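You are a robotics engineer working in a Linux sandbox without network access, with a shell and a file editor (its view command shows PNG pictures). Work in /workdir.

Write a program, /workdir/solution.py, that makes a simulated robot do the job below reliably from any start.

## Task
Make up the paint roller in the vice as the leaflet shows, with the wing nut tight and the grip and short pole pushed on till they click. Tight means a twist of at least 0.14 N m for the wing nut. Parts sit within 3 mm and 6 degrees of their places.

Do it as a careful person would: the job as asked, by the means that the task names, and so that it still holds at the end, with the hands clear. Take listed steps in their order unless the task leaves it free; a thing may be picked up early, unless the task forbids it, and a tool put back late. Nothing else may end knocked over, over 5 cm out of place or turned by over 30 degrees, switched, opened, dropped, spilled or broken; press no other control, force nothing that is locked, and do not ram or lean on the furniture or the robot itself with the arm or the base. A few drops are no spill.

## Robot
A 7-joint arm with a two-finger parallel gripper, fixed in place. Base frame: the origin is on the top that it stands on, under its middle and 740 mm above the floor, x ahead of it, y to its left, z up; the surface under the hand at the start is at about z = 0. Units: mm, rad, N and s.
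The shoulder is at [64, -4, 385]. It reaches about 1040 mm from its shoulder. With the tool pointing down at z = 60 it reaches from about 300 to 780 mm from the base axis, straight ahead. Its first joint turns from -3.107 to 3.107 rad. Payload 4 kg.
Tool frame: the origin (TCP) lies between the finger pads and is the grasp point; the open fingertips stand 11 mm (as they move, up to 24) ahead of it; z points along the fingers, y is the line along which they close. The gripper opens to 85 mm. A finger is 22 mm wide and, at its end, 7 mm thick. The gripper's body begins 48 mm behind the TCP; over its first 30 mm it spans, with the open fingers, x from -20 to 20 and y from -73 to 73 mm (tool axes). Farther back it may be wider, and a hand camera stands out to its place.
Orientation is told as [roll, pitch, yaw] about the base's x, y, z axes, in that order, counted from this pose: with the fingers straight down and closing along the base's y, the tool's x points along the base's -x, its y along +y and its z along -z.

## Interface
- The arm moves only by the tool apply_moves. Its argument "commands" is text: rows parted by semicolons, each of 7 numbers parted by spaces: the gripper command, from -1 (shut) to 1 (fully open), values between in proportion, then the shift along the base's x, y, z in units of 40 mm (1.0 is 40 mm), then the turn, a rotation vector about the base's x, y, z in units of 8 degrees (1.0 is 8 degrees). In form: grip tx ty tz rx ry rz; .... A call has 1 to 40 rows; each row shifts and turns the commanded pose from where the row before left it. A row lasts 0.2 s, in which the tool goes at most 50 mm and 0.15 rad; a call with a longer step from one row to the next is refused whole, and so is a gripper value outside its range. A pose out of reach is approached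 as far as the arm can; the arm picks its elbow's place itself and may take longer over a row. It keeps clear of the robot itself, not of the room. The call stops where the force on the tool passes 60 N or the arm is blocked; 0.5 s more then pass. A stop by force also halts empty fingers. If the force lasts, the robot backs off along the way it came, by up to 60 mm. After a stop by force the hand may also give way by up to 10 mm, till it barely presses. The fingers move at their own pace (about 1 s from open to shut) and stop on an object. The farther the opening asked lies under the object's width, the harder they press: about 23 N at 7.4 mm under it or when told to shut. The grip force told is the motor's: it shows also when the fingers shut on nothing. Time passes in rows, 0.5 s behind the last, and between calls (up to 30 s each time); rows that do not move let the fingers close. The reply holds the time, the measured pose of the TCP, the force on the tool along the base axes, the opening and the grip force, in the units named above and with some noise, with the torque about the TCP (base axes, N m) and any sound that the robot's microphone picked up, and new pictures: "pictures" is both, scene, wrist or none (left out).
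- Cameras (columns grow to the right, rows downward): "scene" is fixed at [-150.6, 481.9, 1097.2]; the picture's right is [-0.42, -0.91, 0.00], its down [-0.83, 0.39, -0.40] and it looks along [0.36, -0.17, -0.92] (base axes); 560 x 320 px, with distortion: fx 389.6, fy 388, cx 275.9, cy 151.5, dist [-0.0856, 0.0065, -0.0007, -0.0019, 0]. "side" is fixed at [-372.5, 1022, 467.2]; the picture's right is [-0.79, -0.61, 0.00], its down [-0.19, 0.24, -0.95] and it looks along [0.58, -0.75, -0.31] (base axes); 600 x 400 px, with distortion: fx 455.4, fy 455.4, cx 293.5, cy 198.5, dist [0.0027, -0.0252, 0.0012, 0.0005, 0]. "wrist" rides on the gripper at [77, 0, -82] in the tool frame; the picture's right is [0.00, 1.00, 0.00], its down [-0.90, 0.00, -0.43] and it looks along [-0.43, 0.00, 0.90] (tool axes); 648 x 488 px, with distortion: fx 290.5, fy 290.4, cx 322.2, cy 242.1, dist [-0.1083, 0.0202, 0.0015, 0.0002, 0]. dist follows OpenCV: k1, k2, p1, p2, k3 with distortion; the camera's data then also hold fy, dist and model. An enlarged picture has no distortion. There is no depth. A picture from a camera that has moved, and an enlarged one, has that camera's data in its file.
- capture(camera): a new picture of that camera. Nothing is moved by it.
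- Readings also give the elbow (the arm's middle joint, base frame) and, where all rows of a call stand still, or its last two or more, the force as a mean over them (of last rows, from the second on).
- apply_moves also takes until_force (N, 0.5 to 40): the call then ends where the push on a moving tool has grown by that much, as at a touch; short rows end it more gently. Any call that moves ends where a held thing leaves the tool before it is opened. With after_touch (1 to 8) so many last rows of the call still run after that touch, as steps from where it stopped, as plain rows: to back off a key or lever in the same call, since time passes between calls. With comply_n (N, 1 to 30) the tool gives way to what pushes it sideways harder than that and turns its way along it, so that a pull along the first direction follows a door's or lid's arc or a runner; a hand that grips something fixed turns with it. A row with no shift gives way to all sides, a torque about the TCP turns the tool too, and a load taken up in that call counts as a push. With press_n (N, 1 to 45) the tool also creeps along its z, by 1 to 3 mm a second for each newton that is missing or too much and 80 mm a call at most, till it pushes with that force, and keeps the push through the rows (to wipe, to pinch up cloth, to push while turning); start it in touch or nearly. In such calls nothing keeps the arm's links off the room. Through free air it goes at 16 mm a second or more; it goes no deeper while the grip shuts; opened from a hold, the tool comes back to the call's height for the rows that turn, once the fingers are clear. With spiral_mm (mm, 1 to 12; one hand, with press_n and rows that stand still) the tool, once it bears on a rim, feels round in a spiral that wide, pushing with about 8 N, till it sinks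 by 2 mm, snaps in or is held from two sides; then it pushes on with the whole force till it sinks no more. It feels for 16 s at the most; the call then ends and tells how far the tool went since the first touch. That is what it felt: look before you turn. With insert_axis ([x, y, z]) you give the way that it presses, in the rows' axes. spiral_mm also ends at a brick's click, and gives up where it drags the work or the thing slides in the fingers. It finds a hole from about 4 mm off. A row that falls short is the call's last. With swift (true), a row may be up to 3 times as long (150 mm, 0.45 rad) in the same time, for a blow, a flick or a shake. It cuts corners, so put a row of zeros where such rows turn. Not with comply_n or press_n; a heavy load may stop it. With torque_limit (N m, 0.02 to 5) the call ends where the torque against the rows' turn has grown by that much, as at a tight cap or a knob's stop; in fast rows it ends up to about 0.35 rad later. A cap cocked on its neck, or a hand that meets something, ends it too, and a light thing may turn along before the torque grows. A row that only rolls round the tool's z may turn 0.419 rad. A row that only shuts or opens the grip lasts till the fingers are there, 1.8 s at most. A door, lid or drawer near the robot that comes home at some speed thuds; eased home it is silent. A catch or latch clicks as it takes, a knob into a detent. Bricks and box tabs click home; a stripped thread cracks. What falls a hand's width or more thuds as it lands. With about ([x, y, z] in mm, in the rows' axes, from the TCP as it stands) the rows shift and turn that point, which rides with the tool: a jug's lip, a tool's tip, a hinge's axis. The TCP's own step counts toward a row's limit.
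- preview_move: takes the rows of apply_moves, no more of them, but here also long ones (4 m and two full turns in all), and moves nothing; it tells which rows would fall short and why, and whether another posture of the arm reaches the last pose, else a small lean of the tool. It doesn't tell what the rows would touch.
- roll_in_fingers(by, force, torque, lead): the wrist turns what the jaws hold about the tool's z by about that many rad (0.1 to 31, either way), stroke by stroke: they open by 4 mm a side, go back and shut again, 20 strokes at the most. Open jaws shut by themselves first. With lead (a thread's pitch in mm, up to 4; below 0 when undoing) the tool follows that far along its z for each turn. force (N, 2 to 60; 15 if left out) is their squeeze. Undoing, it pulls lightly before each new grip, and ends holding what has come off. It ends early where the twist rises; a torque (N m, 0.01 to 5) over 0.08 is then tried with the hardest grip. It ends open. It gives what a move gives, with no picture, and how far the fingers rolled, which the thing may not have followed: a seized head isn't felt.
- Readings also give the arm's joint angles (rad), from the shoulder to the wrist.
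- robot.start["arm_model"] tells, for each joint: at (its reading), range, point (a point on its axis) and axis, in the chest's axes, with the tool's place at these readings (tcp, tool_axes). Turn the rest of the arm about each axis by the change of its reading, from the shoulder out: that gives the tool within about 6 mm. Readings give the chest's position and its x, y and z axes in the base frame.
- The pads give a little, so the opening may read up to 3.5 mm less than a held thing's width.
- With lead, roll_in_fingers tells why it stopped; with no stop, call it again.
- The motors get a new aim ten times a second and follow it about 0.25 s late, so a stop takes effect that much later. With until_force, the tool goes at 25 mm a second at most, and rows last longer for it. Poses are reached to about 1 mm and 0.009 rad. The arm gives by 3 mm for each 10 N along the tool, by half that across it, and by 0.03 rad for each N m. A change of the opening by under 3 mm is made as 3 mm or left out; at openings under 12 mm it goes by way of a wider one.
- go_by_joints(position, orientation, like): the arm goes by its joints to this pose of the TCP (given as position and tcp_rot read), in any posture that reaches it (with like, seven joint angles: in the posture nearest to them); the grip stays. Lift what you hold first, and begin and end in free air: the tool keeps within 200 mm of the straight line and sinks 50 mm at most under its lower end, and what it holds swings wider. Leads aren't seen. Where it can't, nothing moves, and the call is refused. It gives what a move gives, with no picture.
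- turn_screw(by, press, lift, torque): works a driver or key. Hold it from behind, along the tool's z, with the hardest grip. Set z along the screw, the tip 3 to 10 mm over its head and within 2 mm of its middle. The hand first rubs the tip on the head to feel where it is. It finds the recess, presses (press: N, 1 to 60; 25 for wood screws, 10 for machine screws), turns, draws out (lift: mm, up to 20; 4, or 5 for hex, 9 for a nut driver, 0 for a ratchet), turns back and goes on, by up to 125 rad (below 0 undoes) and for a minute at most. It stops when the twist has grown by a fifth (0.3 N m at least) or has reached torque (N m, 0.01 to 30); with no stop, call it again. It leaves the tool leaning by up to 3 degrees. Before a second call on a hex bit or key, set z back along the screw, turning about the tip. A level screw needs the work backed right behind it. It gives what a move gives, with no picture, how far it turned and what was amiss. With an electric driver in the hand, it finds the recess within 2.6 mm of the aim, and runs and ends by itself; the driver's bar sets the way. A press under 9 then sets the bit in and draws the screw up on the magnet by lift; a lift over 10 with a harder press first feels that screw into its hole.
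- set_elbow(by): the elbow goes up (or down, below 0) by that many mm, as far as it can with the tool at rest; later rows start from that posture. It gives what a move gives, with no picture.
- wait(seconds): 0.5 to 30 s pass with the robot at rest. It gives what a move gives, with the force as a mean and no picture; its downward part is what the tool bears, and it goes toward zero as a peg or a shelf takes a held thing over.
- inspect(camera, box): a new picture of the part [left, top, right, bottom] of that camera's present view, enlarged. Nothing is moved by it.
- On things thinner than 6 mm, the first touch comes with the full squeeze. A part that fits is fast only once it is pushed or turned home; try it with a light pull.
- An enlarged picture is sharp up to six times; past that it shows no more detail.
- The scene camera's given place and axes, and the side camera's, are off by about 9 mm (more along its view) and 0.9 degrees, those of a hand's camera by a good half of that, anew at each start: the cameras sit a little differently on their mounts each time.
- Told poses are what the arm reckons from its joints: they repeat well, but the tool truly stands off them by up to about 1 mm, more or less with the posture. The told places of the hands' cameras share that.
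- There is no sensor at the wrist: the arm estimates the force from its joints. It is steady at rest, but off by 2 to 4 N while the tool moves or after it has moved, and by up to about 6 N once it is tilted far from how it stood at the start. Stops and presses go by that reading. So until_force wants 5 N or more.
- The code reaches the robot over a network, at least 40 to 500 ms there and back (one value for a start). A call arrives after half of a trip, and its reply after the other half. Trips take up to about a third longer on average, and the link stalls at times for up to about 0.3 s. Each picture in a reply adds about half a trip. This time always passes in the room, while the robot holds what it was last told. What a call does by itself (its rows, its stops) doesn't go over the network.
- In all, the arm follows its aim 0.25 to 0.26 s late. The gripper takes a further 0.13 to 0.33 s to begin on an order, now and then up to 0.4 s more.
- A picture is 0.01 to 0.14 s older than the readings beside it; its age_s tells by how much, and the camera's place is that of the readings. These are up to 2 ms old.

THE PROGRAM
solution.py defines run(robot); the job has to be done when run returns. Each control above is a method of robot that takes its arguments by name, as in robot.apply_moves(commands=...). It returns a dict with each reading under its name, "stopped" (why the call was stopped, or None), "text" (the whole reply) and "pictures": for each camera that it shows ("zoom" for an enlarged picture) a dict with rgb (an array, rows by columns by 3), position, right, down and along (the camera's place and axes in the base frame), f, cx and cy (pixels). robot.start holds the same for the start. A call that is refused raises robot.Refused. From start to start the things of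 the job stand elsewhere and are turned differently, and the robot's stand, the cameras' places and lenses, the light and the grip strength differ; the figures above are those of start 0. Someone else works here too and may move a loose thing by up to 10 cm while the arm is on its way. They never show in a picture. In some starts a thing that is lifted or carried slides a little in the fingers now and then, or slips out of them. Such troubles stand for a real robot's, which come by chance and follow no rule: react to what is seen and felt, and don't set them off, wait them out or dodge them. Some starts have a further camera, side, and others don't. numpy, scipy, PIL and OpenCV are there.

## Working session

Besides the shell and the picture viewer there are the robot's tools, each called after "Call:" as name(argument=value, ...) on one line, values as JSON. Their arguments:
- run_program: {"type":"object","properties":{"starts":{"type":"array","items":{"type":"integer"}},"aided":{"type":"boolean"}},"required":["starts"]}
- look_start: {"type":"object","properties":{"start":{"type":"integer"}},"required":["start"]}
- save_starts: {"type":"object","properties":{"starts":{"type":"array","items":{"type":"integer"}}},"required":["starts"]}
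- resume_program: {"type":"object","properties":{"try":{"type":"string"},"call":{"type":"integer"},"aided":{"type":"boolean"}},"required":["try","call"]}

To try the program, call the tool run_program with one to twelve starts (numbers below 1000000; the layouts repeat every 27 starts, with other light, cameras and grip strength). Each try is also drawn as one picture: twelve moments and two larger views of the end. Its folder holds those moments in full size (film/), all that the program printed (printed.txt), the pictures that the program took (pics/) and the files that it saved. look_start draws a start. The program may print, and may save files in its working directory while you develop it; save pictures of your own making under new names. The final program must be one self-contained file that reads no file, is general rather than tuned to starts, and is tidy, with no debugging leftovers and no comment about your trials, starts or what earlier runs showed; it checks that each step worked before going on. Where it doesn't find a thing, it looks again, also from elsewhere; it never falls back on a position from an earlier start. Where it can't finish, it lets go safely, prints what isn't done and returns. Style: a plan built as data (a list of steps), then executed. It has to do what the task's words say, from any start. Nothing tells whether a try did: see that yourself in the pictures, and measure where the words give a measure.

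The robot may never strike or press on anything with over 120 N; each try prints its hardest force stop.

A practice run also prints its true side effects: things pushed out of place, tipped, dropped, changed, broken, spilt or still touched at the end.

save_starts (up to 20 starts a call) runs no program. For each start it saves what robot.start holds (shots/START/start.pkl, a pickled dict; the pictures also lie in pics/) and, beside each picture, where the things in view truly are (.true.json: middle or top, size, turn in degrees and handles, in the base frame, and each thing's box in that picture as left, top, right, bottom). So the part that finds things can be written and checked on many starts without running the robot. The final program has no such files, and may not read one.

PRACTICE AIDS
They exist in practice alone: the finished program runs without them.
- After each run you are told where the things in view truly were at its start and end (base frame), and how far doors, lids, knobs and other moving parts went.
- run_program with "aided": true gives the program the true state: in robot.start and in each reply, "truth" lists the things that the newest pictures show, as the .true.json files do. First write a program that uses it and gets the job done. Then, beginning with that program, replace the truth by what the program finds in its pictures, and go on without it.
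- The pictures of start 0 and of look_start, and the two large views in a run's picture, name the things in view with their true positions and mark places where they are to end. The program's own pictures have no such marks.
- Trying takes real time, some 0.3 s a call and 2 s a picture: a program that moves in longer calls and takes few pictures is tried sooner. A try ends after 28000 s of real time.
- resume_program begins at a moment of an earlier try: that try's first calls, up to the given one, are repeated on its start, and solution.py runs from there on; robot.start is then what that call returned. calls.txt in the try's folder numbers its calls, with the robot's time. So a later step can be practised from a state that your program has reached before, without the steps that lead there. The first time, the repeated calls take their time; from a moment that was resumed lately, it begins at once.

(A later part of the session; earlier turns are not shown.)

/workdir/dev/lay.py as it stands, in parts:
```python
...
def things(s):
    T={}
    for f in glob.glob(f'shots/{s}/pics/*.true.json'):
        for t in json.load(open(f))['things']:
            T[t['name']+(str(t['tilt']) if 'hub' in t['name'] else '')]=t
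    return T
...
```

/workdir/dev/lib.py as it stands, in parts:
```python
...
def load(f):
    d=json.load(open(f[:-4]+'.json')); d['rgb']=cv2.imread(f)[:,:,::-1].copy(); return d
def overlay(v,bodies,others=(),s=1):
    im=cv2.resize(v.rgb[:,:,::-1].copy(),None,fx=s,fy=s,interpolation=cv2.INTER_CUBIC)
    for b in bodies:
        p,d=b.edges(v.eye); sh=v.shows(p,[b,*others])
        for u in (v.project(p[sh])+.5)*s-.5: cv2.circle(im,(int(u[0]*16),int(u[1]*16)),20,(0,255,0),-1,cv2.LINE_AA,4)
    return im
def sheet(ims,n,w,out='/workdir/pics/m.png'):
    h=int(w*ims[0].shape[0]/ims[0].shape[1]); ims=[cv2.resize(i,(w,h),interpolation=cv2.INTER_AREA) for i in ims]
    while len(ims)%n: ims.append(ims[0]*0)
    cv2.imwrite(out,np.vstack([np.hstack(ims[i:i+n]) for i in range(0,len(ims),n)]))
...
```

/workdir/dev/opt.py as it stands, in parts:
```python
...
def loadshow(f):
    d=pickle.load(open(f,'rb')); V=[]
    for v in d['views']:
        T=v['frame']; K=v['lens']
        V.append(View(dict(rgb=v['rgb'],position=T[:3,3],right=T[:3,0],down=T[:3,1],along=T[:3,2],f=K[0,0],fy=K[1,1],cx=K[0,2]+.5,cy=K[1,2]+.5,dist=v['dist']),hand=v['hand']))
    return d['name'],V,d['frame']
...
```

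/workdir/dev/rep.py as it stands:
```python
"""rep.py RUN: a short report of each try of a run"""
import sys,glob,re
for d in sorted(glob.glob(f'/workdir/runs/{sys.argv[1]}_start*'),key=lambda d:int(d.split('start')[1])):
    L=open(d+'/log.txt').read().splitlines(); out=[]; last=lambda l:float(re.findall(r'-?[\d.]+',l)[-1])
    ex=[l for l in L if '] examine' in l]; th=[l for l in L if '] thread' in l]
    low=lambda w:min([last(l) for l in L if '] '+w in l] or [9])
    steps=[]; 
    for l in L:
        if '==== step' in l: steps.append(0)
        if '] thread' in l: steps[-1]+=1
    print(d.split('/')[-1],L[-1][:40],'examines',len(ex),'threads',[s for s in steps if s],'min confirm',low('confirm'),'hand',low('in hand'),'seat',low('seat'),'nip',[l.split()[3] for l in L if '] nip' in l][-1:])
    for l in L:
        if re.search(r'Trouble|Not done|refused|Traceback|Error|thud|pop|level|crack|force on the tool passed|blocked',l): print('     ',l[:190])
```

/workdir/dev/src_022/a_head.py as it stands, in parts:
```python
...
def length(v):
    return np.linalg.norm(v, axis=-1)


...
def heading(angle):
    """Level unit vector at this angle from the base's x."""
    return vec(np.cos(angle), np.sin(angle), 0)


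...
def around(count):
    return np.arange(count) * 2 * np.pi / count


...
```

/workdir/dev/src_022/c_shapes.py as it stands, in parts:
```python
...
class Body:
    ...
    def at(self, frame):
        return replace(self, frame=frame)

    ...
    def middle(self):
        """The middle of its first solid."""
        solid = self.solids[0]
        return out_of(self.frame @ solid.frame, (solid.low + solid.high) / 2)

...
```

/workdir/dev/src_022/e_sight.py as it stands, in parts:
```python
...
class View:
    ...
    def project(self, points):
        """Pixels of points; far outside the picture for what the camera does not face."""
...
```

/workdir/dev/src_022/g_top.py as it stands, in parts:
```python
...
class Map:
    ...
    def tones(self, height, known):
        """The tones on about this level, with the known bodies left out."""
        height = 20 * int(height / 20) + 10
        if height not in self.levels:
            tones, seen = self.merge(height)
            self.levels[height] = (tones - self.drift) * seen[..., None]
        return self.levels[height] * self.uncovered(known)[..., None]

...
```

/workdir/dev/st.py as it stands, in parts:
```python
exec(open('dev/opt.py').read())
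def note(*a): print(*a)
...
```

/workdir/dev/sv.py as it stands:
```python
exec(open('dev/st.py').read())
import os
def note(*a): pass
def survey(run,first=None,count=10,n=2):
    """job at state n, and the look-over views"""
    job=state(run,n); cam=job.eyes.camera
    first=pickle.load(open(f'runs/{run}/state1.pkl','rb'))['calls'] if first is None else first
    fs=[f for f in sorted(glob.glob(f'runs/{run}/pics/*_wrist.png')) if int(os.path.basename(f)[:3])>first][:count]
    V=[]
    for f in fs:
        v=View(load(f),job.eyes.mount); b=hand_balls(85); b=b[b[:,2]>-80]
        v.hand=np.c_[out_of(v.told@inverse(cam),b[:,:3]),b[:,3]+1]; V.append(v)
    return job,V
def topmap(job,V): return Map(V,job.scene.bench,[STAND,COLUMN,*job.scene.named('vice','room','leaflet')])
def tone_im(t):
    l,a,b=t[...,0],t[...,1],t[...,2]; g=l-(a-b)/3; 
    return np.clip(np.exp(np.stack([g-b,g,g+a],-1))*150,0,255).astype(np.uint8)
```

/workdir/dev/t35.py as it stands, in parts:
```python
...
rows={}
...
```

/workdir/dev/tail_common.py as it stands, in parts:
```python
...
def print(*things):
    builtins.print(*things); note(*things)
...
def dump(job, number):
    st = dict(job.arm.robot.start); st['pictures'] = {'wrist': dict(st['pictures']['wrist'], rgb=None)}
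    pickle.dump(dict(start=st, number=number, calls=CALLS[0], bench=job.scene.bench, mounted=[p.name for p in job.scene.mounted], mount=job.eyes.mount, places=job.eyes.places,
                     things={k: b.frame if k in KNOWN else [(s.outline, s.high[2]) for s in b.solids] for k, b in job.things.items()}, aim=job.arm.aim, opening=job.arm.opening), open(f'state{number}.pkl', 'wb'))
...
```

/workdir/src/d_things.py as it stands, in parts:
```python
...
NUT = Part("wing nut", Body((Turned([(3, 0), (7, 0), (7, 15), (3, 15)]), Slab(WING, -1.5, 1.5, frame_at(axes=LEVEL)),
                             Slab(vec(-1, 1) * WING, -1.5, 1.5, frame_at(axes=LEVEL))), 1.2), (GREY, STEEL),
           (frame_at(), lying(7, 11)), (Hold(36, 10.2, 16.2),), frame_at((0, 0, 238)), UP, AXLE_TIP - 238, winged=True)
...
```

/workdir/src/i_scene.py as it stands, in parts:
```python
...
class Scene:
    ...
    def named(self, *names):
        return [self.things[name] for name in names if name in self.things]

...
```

```bash
cd /workdir && python3 dev/rep.py 024; cat dev/t34.py dev/t35.py dev/t32.py dev/t33.py; ls runs
```

```text
024_start1 [1476s c696] end t 1867.4 examines 24 threads [1, 1, 1, 1, 1, 1, 1] min confirm 0.04 hand 0.44 seat 0.55 nip ['0.67']
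      [754s c185] Trouble, trying to put the lower hub on the axle: the lower hub is no longer where it was seen.
      [1241s c445] hop refused [ 0.1   0.35 -0.34  2.13 -2.04 -0.36  0.43] [-0.07  0.27 -0.15  2.09 -1.26  0.26  1.03] [526.1 119.  271.6] [579.27 120.72 344.84]
024_start3 [1215s c541] end t 1419.7 examines 7 threads [2, 1, 1, 1, 1, 1, 1] min confirm 0.59 hand 0.5 seat 0.57 nip ['0.73']
024_start5 [1162s c541] end t 1277.4 examines 7 threads [1, 1, 1, 1, 1, 1, 1] min confirm 0.61 hand 0.48 seat 0.56 nip ['0.81']
      [712s c174] hop refused [ 1.28  1.23 -0.    1.03  0.66  1.28  0.83] [ 0.92  0.85 -0.17  0.88 -0.32  1.8  -0.61] [392.8 484.5  89.6] [238.21 489.63 359.06]
024_start6 [1165s c508] end t 1236.9 examines 7 threads [1, 1, 1, 1, 1, 1, 1] min confirm 0.62 hand 0.54 seat 0.57 nip ['0.56']
024_start7 [1124s c438] end t 1067.7 examines 14 threads [7] min confirm 0.17 hand 0.67 seat 0.29 nip []
      [772s c231] Trouble, trying to put the lower hub on the axle: the lower hub cannot be mounted as it is held.
      [811s c261] Trouble, trying to put the lower hub on the axle: the lower hub cannot be mounted as it is held.
      [862s c291] Trouble, trying to put the lower hub on the axle: the lower hub cannot be mounted as it is held.
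      [865s c292] Trouble, trying to put the lower hub on the axle: a move ended early: the held thing left the tool; the commanded pose is now the measured one.
      [899s c312] Trouble, trying to put the lower hub on the axle: the lower hub is no longer where it was seen.
      [1091s c413] Trouble, trying to put the lower hub on the axle: the lower hub cannot be mounted as it is held.
      [1124s c438] Not done: put the lower hub on the axle; put the sleeve on the lower hub; put the upper hub in the sleeve; put the wing nut on the axle; tighten the wing nut; push the grip on t
024_start8 [1175s c557] end t 1352.4 examines 7 threads [1, 1, 1, 1, 1, 2, 1] min confirm 0.56 hand 0.53 seat 0.45 nip ['0.84']
      [640s c130] hop refused [ 0.92  1.15 -0.06  1.33 -1.63  0.13 -1.27] [ 1.24  0.83 -0.06  0.91 -2.07 -0.7  -1.67] [461.7 659.2  75.1] [470.33 751.86 474.3 ]
024_start9 [1333s c758] end t 1671.9 examines 13 threads [7, 1, 1, 1, 11, 1, 1] min confirm 0.48 hand 0.43 seat 0.4 nip ['0.86']
      [811s c277] Trouble, trying to put the spacer on the axle: the spacer does not sit in its place.
024_start10 [1425s c688] end t 1606.2 examines 45 threads [8, 1, 1] min confirm 0.01 hand 0.43 seat 0.22 nip []
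      [941s c366]     go_by_joints the held thing left the tool; the commanded pose is now the measured o thud [750.1, 197.8, 276.5] [-0.5, 1.8, -7.3]
      [941s c366] Trouble, trying to put the upper hub in the sleeve: a move ended early: the held thing left the tool; the commanded pose is now the measured one.
      [958s c387] Trouble, trying to put the upper hub in the sleeve: the upper hub is no longer where it was seen.
      [1083s c455] Trouble, trying to put the upper hub in the sleeve: the upper hub is not to be found.
      [1201s c517] Trouble, trying to put the upper hub in the sleeve: the upper hub is not to be found.
      [1321s c606] Trouble, trying to put the upper hub in the sleeve: the upper hub is not to be found.
      [1421s c682] Trouble, trying to put the upper hub in the sleeve: the upper hub is not to be found.
      [1425s c688] Not done: put the upper hub in the sleeve; put the wing nut on the axle; tighten the wing nut; push the grip on till it clicks; push the pole in till it clicks.
024_start11 [1209s c575] end t 1342.5 examines 7 threads [7, 1, 1, 1, 1, 1, 1] min confirm 0.5 hand 0.39 seat 0.44 nip ['0.61']
024_start12 [1321s c624] end t 1529.9 examines 14 threads [1, 1, 1, 1, 1, 1, 1] min confirm 0.63 hand 0.58 seat 0.52 nip ['0.7']
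      [663s c140] Trouble, trying to put the spacer on the axle: the fingers did not shut on the spacer.
      [1095s c393] hop refused [ 0.3   1.07 -0.21  1.77 -1.06  1.58 -2.77] [ 0.12  1.41 -0.24  2.13 -1.44  1.63 -2.77] [234.8 392.1 301.5] [266.24 380.47 279.33]
      [1095s c393] hop refused [ 0.3   1.07 -0.21  1.77 -1.06  1.58 -2.77] [ 0.21  1.24 -0.23  1.95 -1.25  1.61 -2.77] [234.8 392.1 301.5] [243.02 389.02 295.02]
024_start13 [1604s c766] end t 2107.4 examines 72 threads [2, 1] min confirm 0.79 hand 0.78 seat 0.8 nip []
      [941s c322] Trouble, trying to put the sleeve on the lower hub: the sleeve is not to be found.
      [1128s c419] Trouble, trying to put the sleeve on the lower hub: the sleeve is not to be found.
      [1249s c503] Trouble, trying to put the sleeve on the lower hub: the sleeve is not to be found.
      [1358s c583] Trouble, trying to put the sleeve on the lower hub: the sleeve is not to be found.
      [1476s c667] Trouble, trying to put the sleeve on the lower hub: the sleeve is not to be found.
      [1598s c760] Trouble, trying to put the sleeve on the lower hub: the sleeve is not to be found.
      [1604s c766] Not done: put the sleeve on the lower hub; put the upper hub in the sleeve; put the wing nut on the axle; tighten the wing nut; push the grip on till it clicks; push the pole in
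024_start30 [1175s c565] end t 1312.2 examines 7 threads [7, 1, 1, 1, 1, 1, 1] min confirm 0.63 hand 0.59 seat 0.55 nip ['0.63']
exec(open('dev/sv.py').read())
ims=[]
for run,xy in (('024_start13',(432,640)),('024_start7',(406,405)),('022_start3',(376,538)),('024_start8',(408,401))):
    job,V=survey(run); top=topmap(job,V); K=job.scene.named('vice','wire','leaflet')
    t=top.tones(147,K); c=((np.array(xy)-top.plan.corner[:2])/2).astype(int); w=t[c[1]-50:c[1]+50,c[0]-50:c[0]+50]
    ims+=[cv2.resize(tone_im(w),(400,400),interpolation=0),cv2.resize(cv2.cvtColor((likeness(w,SLEEVE)*255).astype(np.uint8),8),(400,400),interpolation=0)]
    G=top.guesses(SLEEVE,K); print(run,[(round(m,2),b.middle.round().tolist()) for m,b in G[:6]],[(round(m,2),b.middle.round().tolist()) for m,b in G if length(b.middle[:2]-xy)<20][:2], w[50,50],w[50,61],w[61,50])
sheet(ims,4,400)
exec(open('dev/sv.py').read())
W={'spacer':'spacer','lower hub':'hub','upper hub':'hub','sleeve':'sleeve','wing nut':'nut','grip':'grip','pole':'pole'}
MID={'spacer':5,'lower hub':14,'upper hub':14,'sleeve':75,'wing nut':11,'grip':62.5,'pole':180}
rows={}
for d in sorted(glob.glob('runs/02[24]_start*')):
    seen=set(); ax=None
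    S=[pickle.load(open(f,'rb')) for f in sorted(glob.glob(d+'/show*.pkl'))]
    tr=[np.array(t['centre'][:2]) for s in S if s['name'][0]=='seat' for t in s['truth'] if t['centre'][2]>50 and abs(t['centre'][2]-148)>0 and any(w in t['name'] for w in('spacer','hub','nut')) and length(np.array(t['centre'][:2])-s['things']['wire'][:2,3])<4]
    ax=np.mean(tr,0) if tr else None
    for s in S:
        if s['name'][0]!='in hand' or s['name'][1] in seen: continue
        n=s['name'][1]; seen.add(n); F=s['frame']; c=out_of(F,MID[n]*UP)
        T=[t for t in s['truth'] if W[n] in t['name'] and length(np.array(t['centre'])-c)<15]
        if not T: continue
        tool=s['tool']; e=np.array(T[0]['centre'])-c; prior=np.array(T[0]['centre'])-out_of(tool@s['load'],MID[n]*UP)
        cam=s['views'][0]['frame']; fw=unit((c-cam[:3,3])*(1,1,0)); B=np.stack([fw,np.cross(UP,fw),UP],1)
        ae=np.r_[ax-out_of(s['things']['wire'],250*UP)[:2],0]
        rows.setdefault(n,[]).append(np.r_[e@B,prior@B,(ae@B)[:2],np.degrees(np.arcsin(-unit(c-cam[:3,3])[2])),np.degrees(turn_between((tool@s['load'])[:3,:3],F[:3,:3])@B)])
for n,r in rows.items():
    r=np.array(r); print(n,len(r),'truth-fit (fwd,left,up)',r[:,:3].mean(0),r[:,:3].std(0),'| truth-prior',r[:,3:6].mean(0),r[:,3:6].std(0),'| axle',r[:,6:8].mean(0),r[:,6:8].std(0),'| rel fwd',(r[:,0]-r[:,6]).mean().round(2),(r[:,0]-r[:,6]).std().round(2),'elev',r[:,8].mean().round(),'pitch',r[:,10].mean().round(2),r[:,10].std().round(2))
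print(np.array(rows['spacer']).round(1)[:,:9])
print(np.array(rows['pole']).round(1)[:,[0,1,2,3,4,5,10]])
exec(open('dev/t23.py').read().split("if __name__")[0])
def note(*a): pass
def random_scene(seed):
    rng=np.random.default_rng(seed); s=[0,2,4,5,6,7,9,10][seed%8]; sc=make(s)
    small=(SLEEVE,LOWER_HUB,UPPER_HUB,SPACER,NUT)
    for p in small: del sc.things[p.name]
    for p in small:
        while True:
            xy=out_of(sc.bench,(rng.uniform(-250,200),rng.uniform(-180,280),0))
            if not 330<length(xy)<850: continue
            b=p.body.at(frame_at(xy,turn(rng.uniform(0,6.3)*UP))@p.rests[1 if p is NUT else 0]); pts=skin(b)[:,:3]
            if min(o.distance(pts,60).min() for o in sc.arm.bodies())>20: break
        sc.things[p.name]=b
    return s,sc
def go(arm,route,tag):
    p=arm.path_to(route.posture,OVER_LOOSE_THINGS); low=p is None
    if low: p=arm.path_to(route.posture,18)
    arm.reply=dict(arm.reply,**{'joint angles':route.posture})
    return f'{tag}NOPATH' if p is None else f'{tag}low' if low else ''
if __name__=='__main__':
  for seed in range(int(sys.argv[1]),int(sys.argv[2])):
    s,sc=random_scene(seed); P=Planner(sc); arm=sc.arm; out=[]; t0=time.time()
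    for part in (SPACER,LOWER_HUB,SLEEVE,UPPER_HUB,NUT,GRIP,POLE):
        at=into(sc.bench,sc.things[part.name].middle)[:2].round().astype(int).tolist()
        try:
            g,t=P.fetching(part,6); arm.reply=dict(arm.reply,grip_width=85); w=go(arm,t,'t')
            del sc.things[part.name]; arm.load=part.body.at(inverse(g.tool)); arm.reply['grip_width']=g.width
            m=P.mounting(part,g)
            if m: w+=go(arm,m,'m')
            if w or not m or t.cost>4.5 or m.cost>3.6: out.append(f'{part.name}{at} take {t.cost:.1f} mount {m and round(m.cost,1)} {w}')
        except Failed as e: out.append(f'{part.name}{at} FAILED')
        arm.load=None
        sc.things[part.name]=part.body.at(sc.bench@part.seat); sc.mounted.append(part)
        if m:
            q=m.posture[None]
            for f in [*between(m.way[0],m.way[1],35,.2),*between(m.way[1],m.way[2],35,.2)]: q=arm.kinematics.follow(q,f)[0]
            arm.reply=dict(arm.reply,**{'joint angles':q[0]})
    print(seed,s,f'{time.time()-t0:.0f}s',out,flush=True)
exec(open('dev/t32.py').read().split("if __name__=='__main__':\n  for seed")[0])
s,sc=random_scene(14); P=Planner(sc); arm=sc.arm
g,t=P.fetching(SPACER,6); print(arm.joints,t.posture,t.way[:,:3,3],t.way[0][:3,2])
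for w in (85,32):
    arm.reply=dict(arm.reply,grip_width=w); ends=np.array([arm.joints,t.posture]); T=arm.kinematics.chain(ends)[2]
    print(arm.hand_gap(T,arm.balls()),arm.link_gap(ends))
    q=np.linspace(*ends,12); print(arm.hand_gap(arm.kinematics.chain(q)[2],arm.balls()),arm.link_gap(q))
    print(arm.path_to(t.posture,165))
print(sc.bench[:3,3])
002_start0
003_start0
004_start0
005_start0
006_start0
007_start0
008_start0
009_start0
010_start0
011_start0
012_start0
013_start0
014_start0
015_start0
016_start0
017_start0
017_start1
018_start10
018_start11
018_start12
018_start13
018_start2
018_start3
018_start4
018_start5
018_start6
018_start7
018_start8
018_start9
019_start0
019_start12
019_start4
019_start9
020_start0
020_start4
020_start7
020_start9
021_start0
021_start2
022_start0
022_start2
022_start3
022_start4
023_start3
024_start1
024_start10
024_start11
024_start12
024_start13
024_start3
024_start30
024_start5
024_start6
024_start7
024_start8
024_start9
```

View /workdir/start0/pics/000_scene.png

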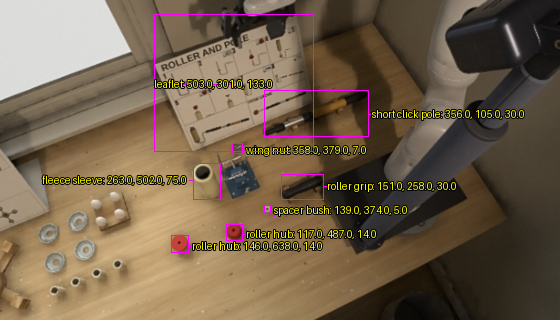

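```bash
cd /workdir && cat > dev/t36.py <<'EOF'
exec(open('dev/sv.py').read())
import re
RUNS=sorted(glob.glob('runs/024_start*'))+['runs/022_start0','runs/022_start2','runs/022_start4']
def truth_of(run):
    T={}
    for f in sorted(glob.glob(f'runs/{run}/show*.pkl'))[:12]:
        for t in pickle.load(open(f,'rb'))['truth'] or []:
            if not any(length(np.array(t['centre'])-c)<15 for c in T.get(t['name'],[])): T.setdefault(t['name'],[]).append(np.array(t['centre']))
    return T
if __name__=='__main__':
  ims=[]
  for d in RUNS:
    run=d.split('/')[1]
    job,V=survey(run); top=topmap(job,V); K=job.scene.named('vice','wire','leaflet')
    T=truth_of(run); xy=job.things['sleeve'].middle[:2] if 'sleeve' in job.things else (432,640)
    t=top.tones(147,K); c=((np.array(xy)-top.plan.corner[:2])/2).astype(int); w=t[c[1]-30:c[1]+30,c[0]-30:c[0]+30]
    ims+=[cv2.resize(tone_im(w),(240,240),interpolation=0)]
    pickle.dump(dict(levels={h:top.tones(h,K) for h in (10,30,50,150)},corner=top.plan.corner,things={k:b.frame for k,b in job.things.items()},xy=xy),open(f'/tmp/map_{run}.pkl','wb'))
    print(run,xy,w[30,30],w[30,41],w[30,50])
  sheet(ims,5,240)
EOF
time python3 dev/t36.py
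```

```text
024_start1 [386.76 266.7 ] [-0.87 -0.08 -0.2 ] [ 0.58 -0.18 -0.29] [-0.22  0.02 -0.02]
024_start10 [395.   289.08] [-1.3  -0.1  -0.21] [ 0.43 -0.09 -0.08] [ 0.21 -0.02 -0.01]
024_start11 [141.01 428.25] [-1.31 -0.11 -0.23] [ 0.45 -0.12 -0.09] [ 0.41 -0.08 -0.07]
024_start12 [293.72 498.56] [-1.49 -0.12 -0.21] [ 0.54 -0.14 -0.21] [ 0.19  0.01 -0.01]
024_start13 (432, 640) [-0.88 -0.1  -0.18] [ 0.53 -0.15 -0.32] [-0.09  0.03 -0.02]
024_start3 [376.56 537.82] [-1.48 -0.1  -0.21] [ 0.26 -0.1  -0.14] [ 0.25 -0.   -0.02]
024_start30 [376.91 537.1 ] [-1.55 -0.08 -0.21] [ 0.63 -0.12 -0.15] [ 0.26 -0.01 -0.03]
024_start5 [225.42 458.5 ] [-1.34 -0.1  -0.23] [ 0.1  -0.1  -0.12] [ 0.19 -0.04 -0.05]
024_start6 [356.66 686.69] [-0.96 -0.11 -0.21] [ 0.08 -0.12 -0.16] [-0.08  0.03 -0.  ]
024_start7 [405.51 403.53] [-1.76 -0.09 -0.21] [ 0.22 -0.09 -0.13] [ 0.25 -0.06 -0.15]
024_start8 [409.23 401.19] [-1.45 -0.09 -0.21] [ 0.29 -0.07 -0.09] [ 0.25 -0.06 -0.21]
024_start9 [406.5   98.56] [-1.4  -0.09 -0.21] [ 0.39 -0.07 -0.09] [ 0.48 -0.06 -0.21]
022_start0 [262.85 502.29] [-1.69 -0.09 -0.2 ] [ 0.45 -0.11 -0.12] [ 0.16  0.01 -0.01]
022_start2 [414.29 606.42] [-1.02 -0.09 -0.22] [ 0.39 -0.15 -0.19] [ 0.14  0.   -0.01]
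022_start4 [363.38 166.62] [-1.32 -0.1  -0.19] [ 0.21 -0.11 -0.15] [-0. -0.  0.]
real	3m8.254s
user	5m52.112s
sys	0m6.021s
```

View /workdir/pics/m.png

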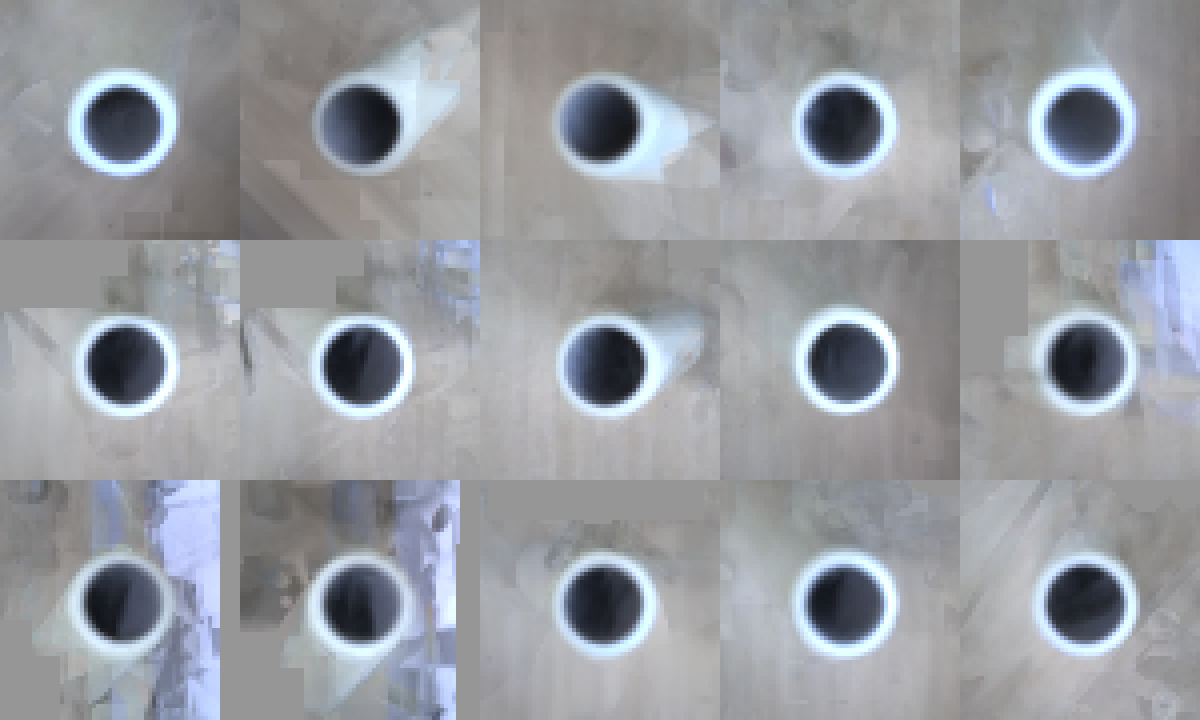

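```bash
cd /workdir && cat > /tmp/b.py <<'EOF'
import pickle,glob,cv2,numpy as np
exec(open('dev/lib.py').read())
def bore(tones):
    light=cv2.blur(tones[...,0],(2,2)); at=lambda r,a: np.roll(light,np.round(r*heading(a)[:2]).astype(int),(0,1))
    return np.min([at(11.5,a)-at(6,a) for a in around(12)],0)
for f in sorted(glob.glob('/tmp/map_*.pkl')):
    d=pickle.load(open(f,'rb')); b=bore(d['levels'][150]); c=np.unravel_index(b.argmax(),b.shape)[::-1]
    m=b.max(); b2=b.copy(); cv2.circle(b2,tuple(int(v) for v in c),15,0,-1)
    print(f, round(float(m),2), (d['corner'][:2]+2*np.array(c)-d['xy']).round(1), 'next',round(float(b2.max()),2), 'lvl50',round(float(bore(d['levels'][50]).max()),2))
EOF
python3 /tmp/b.py; python3 dev/t35.py
```

```text
/tmp/map_022_start0.pkl 1.34 [1.2 0.4] next 0.2 lvl50 0.2
/tmp/map_022_start2.pkl 1.32 [0.5 0.4] next 0.28 lvl50 0.41
/tmp/map_022_start4.pkl 1.3 [ 2.  -0.9] next 0.44 lvl50 0.41
/tmp/map_024_start1.pkl 1.28 [ 1.7 -0.6] next 0.13 lvl50 0.3
/tmp/map_024_start10.pkl 0.59 [3.7 2.1] next 0.34 lvl50 0.43
/tmp/map_024_start11.pkl 0.83 [5.9 3.2] next 0.19 lvl50 0.39
/tmp/map_024_start12.pkl 1.39 [1.4 0.1] next 0.17 lvl50 0.47
/tmp/map_024_start13.pkl 1.09 [ 1.6 -1.6] next 0.19 lvl50 0.46
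/tmp/map_024_start3.pkl 1.29 [0.  2.6] next 0.16 lvl50 0.33
/tmp/map_024_start30.pkl 1.22 [-0.1  2.2] next 0.23 lvl50 0.28
/tmp/map_024_start5.pkl 1.11 [4.2 2.2] next 0.21 lvl50 0.48
/tmp/map_024_start6.pkl 1.16 [0.  1.7] next 0.22 lvl50 0.24
/tmp/map_024_start7.pkl 1.06 [0.1 1.4] next 0.19 lvl50 0.5
/tmp/map_024_start8.pkl 0.81 [-0.4  1.2] next 0.19 lvl50 0.4
/tmp/map_024_start9.pkl 0.8 [-0.6  0.4] next 0.11 lvl50 0.31
spacer 13 truth-fit (fwd,left,up) [ 1.32 -0.16 -0.56] [0.94 0.6  0.47] | truth-prior [ 0.66 -0.01 -0.04] [0.75 0.47 0.67] | axle [-0.27  0.04] [0.61 0.39] | rel fwd 1.59 0.62 elev 17.0 pitch -0.04 0.65
lower hub 12 truth-fit (fwd,left,up) [ 0.04 -0.26 -0.42] [0.71 0.52 0.33] | truth-prior [0.06 0.02 0.04] [0.58 0.28 0.4 ] | axle [-0.3  0. ] [0.61 0.42] | rel fwd 0.33 0.39 elev 16.0 pitch -0.01 0.13
sleeve 11 truth-fit (fwd,left,up) [ 0.34 -0.03  0.51] [0.45 0.52 0.65] | truth-prior [ 1.03 -0.28 -0.05] [1.67 0.47 0.77] | axle [0.18 0.07] [0.58 0.54] | rel fwd 0.16 0.55 elev 63.0 pitch -0.19 1.29
upper hub 13 truth-fit (fwd,left,up) [-0.3  -0.31  0.33] [0.5  0.46 0.58] | truth-prior [ 0.11 -0.18  0.17] [0.79 0.36 0.54] | axle [-0.17 -0.09] [0.53 0.8 ] | rel fwd -0.14 0.4 elev 59.0 pitch 0.59 0.47
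wing nut 12 truth-fit (fwd,left,up) [-0.03 -0.22 -0.34] [1.31 0.5  0.72] | truth-prior [ 0.09 -0.04 -0.81] [0.63 0.59 0.69] | axle [0.26 0.13] [0.67 0.66] | rel fwd -0.3 1.17 elev -13.0 pitch 0.46 1.85
grip 12 truth-fit (fwd,left,up) [ 0.46  0.04 -1.16] [0.52 0.63 0.53] | truth-prior [ 0.07 -0.07 -0.51] [0.58 0.44 0.46] | axle [-0.07  0.09] [0.58 0.79] | rel fwd 0.54 0.56 elev 52.0 pitch 0.15 0.4
pole 12 truth-fit (fwd,left,up) [-0.95 -0.29  0.35] [0.56 0.65 1.37] | truth-prior [-1.07 -0.02  0.33] [0.54 0.43 0.34] | axle [-0.03 -0.13] [0.59 0.78] | rel fwd -0.92 0.59 elev 46.0 pitch -0.49 0.62
[[ 1.  -0.6 -0.1 -0.2 -1.1  0.7 -0.3 -0.1 18.4]
 [ 1.6 -0.7 -0.8  1.  -0.2 -0.2  0.1 -0.4 16.1]
 [ 0.4 -0.2 -0.4  0.9  0.4  0.5 -0.9  0.2 15.8]
 [ 1.9  0.1 -0.9  1.  -0.1 -0.8  0.6 -0.2 15.8]
 [ 2.2 -1.  -1.3  0.6 -0.1 -0.5 -0.2 -0.6 14. ]
 [ 1.7  0.2 -0.7  1.7  0.2  0.4 -0.6  0.  14.7]
 [-0.2 -0.3  0.2 -0.3  0.5 -0.6 -1.1  0.2 16.3]
 [-0.2  1.2 -0.7  0.4  0.8 -0.3 -1.2  0.9 16.8]
 [ 0.9  0.7  0.2 -0.3  0.5  0.9 -0.3  0.  17.7]
 [ 2.6 -0.6 -0.3  1.7 -0.3  0.7  1.1 -0.3 17.2]
 [ 1.   0.4 -0.7 -0.3 -0.2  0.   0.   0.4 15.3]
 [ 1.4 -0.6 -1.3  0.9 -0.2 -1.4 -0.6 -0.3 18.7]
 [ 3.  -0.6 -0.5  1.6 -0.2  0.2 -0.   0.6 18.4]]
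[[-0.8 -0.9 -1.4 -0.7  0.2 -0.1 -1.1]
 [-0.6  0.7  1.4 -1.2  0.6  0.6 -0.4]
 [-0.9  1.1  0.3 -1.1  0.7 -0.  -0.6]
 [-1.5  0.   1.7 -1.6 -0.6  0.5 -0.3]
 [-1.8 -0.7  0.6 -1.5 -0.3  0.3  0.3]
 [-0.6 -0.7  0.3 -0.6 -0.1  0.7 -0.1]
 [-1.7 -0.2  1.3 -1.8 -0.2  0.9  0. ]
 [ 0.2  0.3  1.   0.3  0.2 -0.  -0.3]
 [-1.4 -0.3  1.1 -1.5  0.4  0.4 -0.5]
 [-1.1 -1.3 -0.4 -1.2 -0.7 -0.   0. ]
 [-0.8 -0.7 -3.2 -0.8 -0.2  0.1 -2.1]
 [-0.4 -0.6  1.6 -1.1 -0.3  0.8 -0.9]]
```

```bash
cd /workdir && cat >> dev/t35.py <<'EOF'
print('----')
for n,r in rows.items():
    r=np.array(r); f=r[:,0]-r[:,6]; p=r[:,3]-r[:,6]
    print(n,'fit',f.mean().round(2),f.std().round(2),'prior',p.mean().round(2),p.std().round(2),'blend',((f+p)/2).std().round(2), 'left fit',(r[:,1]-r[:,7]).mean().round(2),(r[:,1]-r[:,7]).std().round(2))
print(np.array(rows['wing nut']).round(1))
EOF
python3 dev/t35.py | sed -n '/----/,$p'; grep -h -A3 'in hand wing nut' runs/024_start*/log.txt | grep -v show | head -60
```

```text
----
spacer fit 1.59 0.62 prior 0.93 0.76 blend 0.6 left fit -0.2 0.45
lower hub fit 0.33 0.39 prior 0.35 0.61 blend 0.41 left fit -0.26 0.5
sleeve fit 0.16 0.55 prior 0.85 1.72 blend 0.89 left fit -0.1 0.31
upper hub fit -0.14 0.4 prior 0.28 0.94 blend 0.61 left fit -0.23 0.52
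wing nut fit -0.3 1.17 prior -0.17 0.61 blend 0.75 left fit -0.36 0.6
grip fit 0.54 0.56 prior 0.14 0.46 blend 0.5 left fit -0.05 0.65
pole fit -0.92 0.59 prior -1.04 0.48 blend 0.52 left fit -0.16 0.65
[[  0.4  -0.7  -0.5   0.1  -1.   -1.1  -0.3  -0.1  26.   -0.7   4.5  -0.5]
 [  0.6   0.2  -0.9  -0.8  -0.5  -1.1  -0.1   0.3  38.4   0.    0.3   0.1]
 [ -1.4  -0.7  -1.2  -0.7   0.3  -1.7  -0.2  -0.6 -25.9   4.2  -0.5   0.3]
 [  1.9  -0.1   1.    0.2   0.8  -0.4   1.5  -0.4 -45.5   0.1  -0.6   0.5]
 [ -1.3  -1.   -0.9  -0.4  -0.2  -1.8  -0.8  -1.3 -11.6   0.6  -1.1   1.5]
 [  1.    0.3   0.2   0.6  -0.    0.4  -0.2   0.7  18.7  -0.6   3.5  -0.1]
 [  0.1  -1.    0.3   1.   -1.2  -0.    0.5   1.  -25.7   0.4   0.3   1. ]
 [  0.9  -0.1   0.1   1.2  -0.2  -0.6   1.4   0.6 -24.8   0.3   0.4   0.5]
 [ -0.9  -0.    0.3  -0.5   0.4  -0.7  -0.2  -0.2 -24.4  -1.1   0.1  -0.5]
 [  0.9   0.5  -0.6   0.8   0.4  -1.9   0.6   0.9 -34.7  -0.9   0.4   0.6]
 [  0.6   0.3  -0.2  -0.1   0.1  -0.1   0.5   0.4 -24.3   0.1   1.   -1.5]
 [ -3.   -0.4  -1.6  -0.3   0.7  -0.7   0.5   0.3 -23.9  -0.3  -2.8   0.9]]
[1276s c486] in hand wing nut [ 0.61  0.15 -1.9 ] [-0.43 -0.64  0.1 ] [0.01 0.01 0.  ] 0.35 0.6
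[1278s c489]    press 18.16 [ 3.5 -3.4  5.4] [-0.54  0.31 18.16]
[1279s c490]     apply_moves stopped in row 9: the force on the tool changed by as much as was aske None [417.8, 21.5, 258.2] [3.7, -4.3, 3.4]
--
[912s c341] in hand wing nut [0.05 0.11 1.09] [-1.66 -1.13 -0.25] [0.73 0.73 0.  ] 0.45 0.65
[914s c344]    press 18.19 [ 0.3 -0.1 -2. ] [ 0.77  0.21 18.19]
[915s c345]     apply_moves stopped in row 15: the force on the tool changed by as much as was ask None [323.3, 435.5, 258.2] [-1.4, 0.6, 0.5]
--
[1098s c398] in hand wing nut [ 1.01 -0.03 -0.08] [ 0.02 -3.52 -0.71] [-0.51 -0.13  0.  ] 0.72 0.66
[1099s c401]    press 18.12 [-1.2 -0.7 -0.5] [-0.13  0.63 18.12]
[1100s c402]     apply_moves stopped in row 9: the force on the tool changed by as much as was aske None [265.9, 379.8, 255.9] [-1.5, -2.4, -0.8]
--
[864s c301] in hand wing nut [-0.05  0.19  0.86] [-1.1   0.35  0.23] [-1.75 -0.47  0.01] 0.55 0.68
[866s c304]    press 18.08 [ 1.7 -1.5  0.1] [-1.44 -0.35 18.08]
[868s c305]    press 0.72 [ 1.03 -4.2   4.45] [-2.29  0.06  0.72]
--
[895s c348] in hand wing nut [0.4  0.15 0.9 ] [-0.53  0.36  0.14] [-0.4  -0.23  0.  ] 0.75 0.67
[897s c351]    press 18.31 [-1.8  2.1 -0.6] [-0.49 -0.53 18.31]
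[898s c352]     apply_moves stopped in row 16: the force on the tool changed by as much as was ask None [320.4, 481.5, 255.8] [-2.7, 2.4, -0.4]
--
[858s c293] in hand wing nut [ 0.51 -0.04  0.34] [ 0.54  0.11 -0.94] [-0.27 -0.16  0.  ] 0.66 0.71
[860s c296]    press 18.25 [ 5.9 -0.4 -1.8] [-0.53  0.7  18.25]
[861s c297]    press 0.73 [ 6.1  -2.57  3.38] [0.15 0.02 0.73]
--
[851s c292] in hand wing nut [1.08 0.09 0.42] [-0.53  0.3  -0.87] [-0.13 -0.03  0.  ] 0.56 0.63
[853s c295]    press 18.31 [ 1.8 -3.3  3.6] [-0.02  0.12 18.31]
[855s c296]    press 0.91 [-0.2  -4.74  8.3 ] [-0.54  0.43  0.91]
--
[870s c301] in hand wing nut [-0.22  0.01 -0.22] [1.33 0.98 0.45] [-0.4  -0.23  0.  ] 0.5 0.64
[870s c302]    press 18.08 [0.3 2.1 1. ] [-0.45 -0.1  18.08]
[873s c303]    press 1.08 [-0.39  0.75  5.14] [-0.48  0.34  1.08]
--
[1036s c428] in hand wing nut [-1.4   0.46  2.2 ] [-0.73 -2.86 -0.42] [0.95 0.54 0.01] 0.51 0.6
[1036s c428] bring 2.11 [309.7  200.27 236.73]
[1039s c431] in hand wing nut [-0.03  0.07  0.07] [ 0.46 -0.05  0.1 ] [0.76 0.42 0.01] 0.5 0.6
[1041s c434]    press 18.01 [0.6 1.3 1.3] [-0.59  0.32 18.01]
[1041s c435]     apply_moves stopped in row 6: the force on the tool changed by as much as was aske None [298.5, 219.6, 267.9] [0.2, 2.2, 3.9]
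--
[1045s c440] in hand wing nut [ 0.14 -0.06 -0.16] [-0.5  -0.08 -0.22] [1.04 0.58 0.02] 0.56 0.6
[1046s c443]    press 20.62 [0.1 1.5 0.9] [-0.6  -0.12 20.62]
[1047s c444]     apply_moves stopped in row 7: the force on the tool changed by as much as was aske None [298.6, 220.1, 268.0] [0.0, 1.0, 2.6]
--
[1051s c449] in hand wing nut [-0.4   0.05  0.71] [0.26 0.05 0.02] [0.98 0.53 0.01] 0.57 0.6
[1054s c452]    press 20.49 [0.4 0.9 1.7] [ 0.13  0.32 20.49]
[1055s c453]     apply_moves stopped in row 7: the force on the tool changed by as much as was aske None [296.7, 220.1, 268.0] [0.8, 1.1, 3.1]
--
[1059s c458] in hand wing nut [ 0.36 -0.01 -0.58] [0.05 0.12 0.13] [0.83 0.46 0.01] 0.56 0.61
[1061s c461]    press 20.91 [0.3 1.4 1.3] [-0.55  1.25 20.91]
[1062s c462]     apply_moves stopped in row 8: the force on the tool changed by as much as was aske None [299.1, 219.0, 267.7] [0.6, 0.5, 3.5]
--
[1069s c467] in hand wing nut [-0.29  0.03  0.52] [ 0.02 -0.09 -0.17] [0.93 0.51 0.01] 0.54 0.61
[1071s c470]    press 20.05 [-0.2  1.3  1.2] [-2.28  1.02 20.05]
[1072s c471]     apply_moves stopped in row 7: the force on the tool changed by as much as was aske None [300.2, 220.4, 267.8] [0.6, 1.4, 3.5]
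--
[1075s c476] in hand wing nut [ 0.35 -0.04 -0.61] [-0.29 -0.26  0.06] [0.94 0.52 0.01] 0.56 0.61
[1076s c479]    press 20.05 [-0.1  0.9  2. ] [-2.49  0.32 20.05]
[1077s c480]     apply_moves stopped in row 8: the force on the tool changed by as much as was aske None [300.8, 220.7, 267.9] [-0.5, 1.1, 3.4]
--
[1081s c485] in hand wing nut [ 0.2  -0.05 -0.33] [-0.37 -0.06 -0.16] [0.96 0.52 0.02] 0.49 0.6
[1082s c488]    press 20.66 [0.  1.9 2.7] [-1.95 -0.91 20.66]
```

```bash
cd /workdir && cat > dev/t37.py <<'EOF'
exec(open('dev/opt.py').read())
ims=[]
for f in sorted(glob.glob('runs/024_*/show*.pkl')):
    n=pickle.load(open(f,'rb'))['name']
    if n[0] in('in hand','seat') and n[1]=='wing nut' and not ('start9' in f and len(ims)>3 and n[0]=='in hand' and int(f[-7:-4])>45):
        _,V,F=loadshow(f); v=V[0]; b=NUT.body.at(F); c=v.project(b.middle[None])[0].astype(int)
        im=overlay(v,[b],s=2); w=int(28*v.lens[0,0]/length(b.middle-v.eye))*2
        im=cv2.getRectSubPix(im,(2*w,2*w),(float(2*c[0]),float(2*c[1]))); im=cv2.resize(im,(480,480)); cv2.putText(im,f[9:-4],(4,20),0,.6,(255,255,0),2); ims.append(im)
print(len(ims)); sheet(ims[:12],4,480)
EOF
python3 dev/t37.py
```

```text
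36
```

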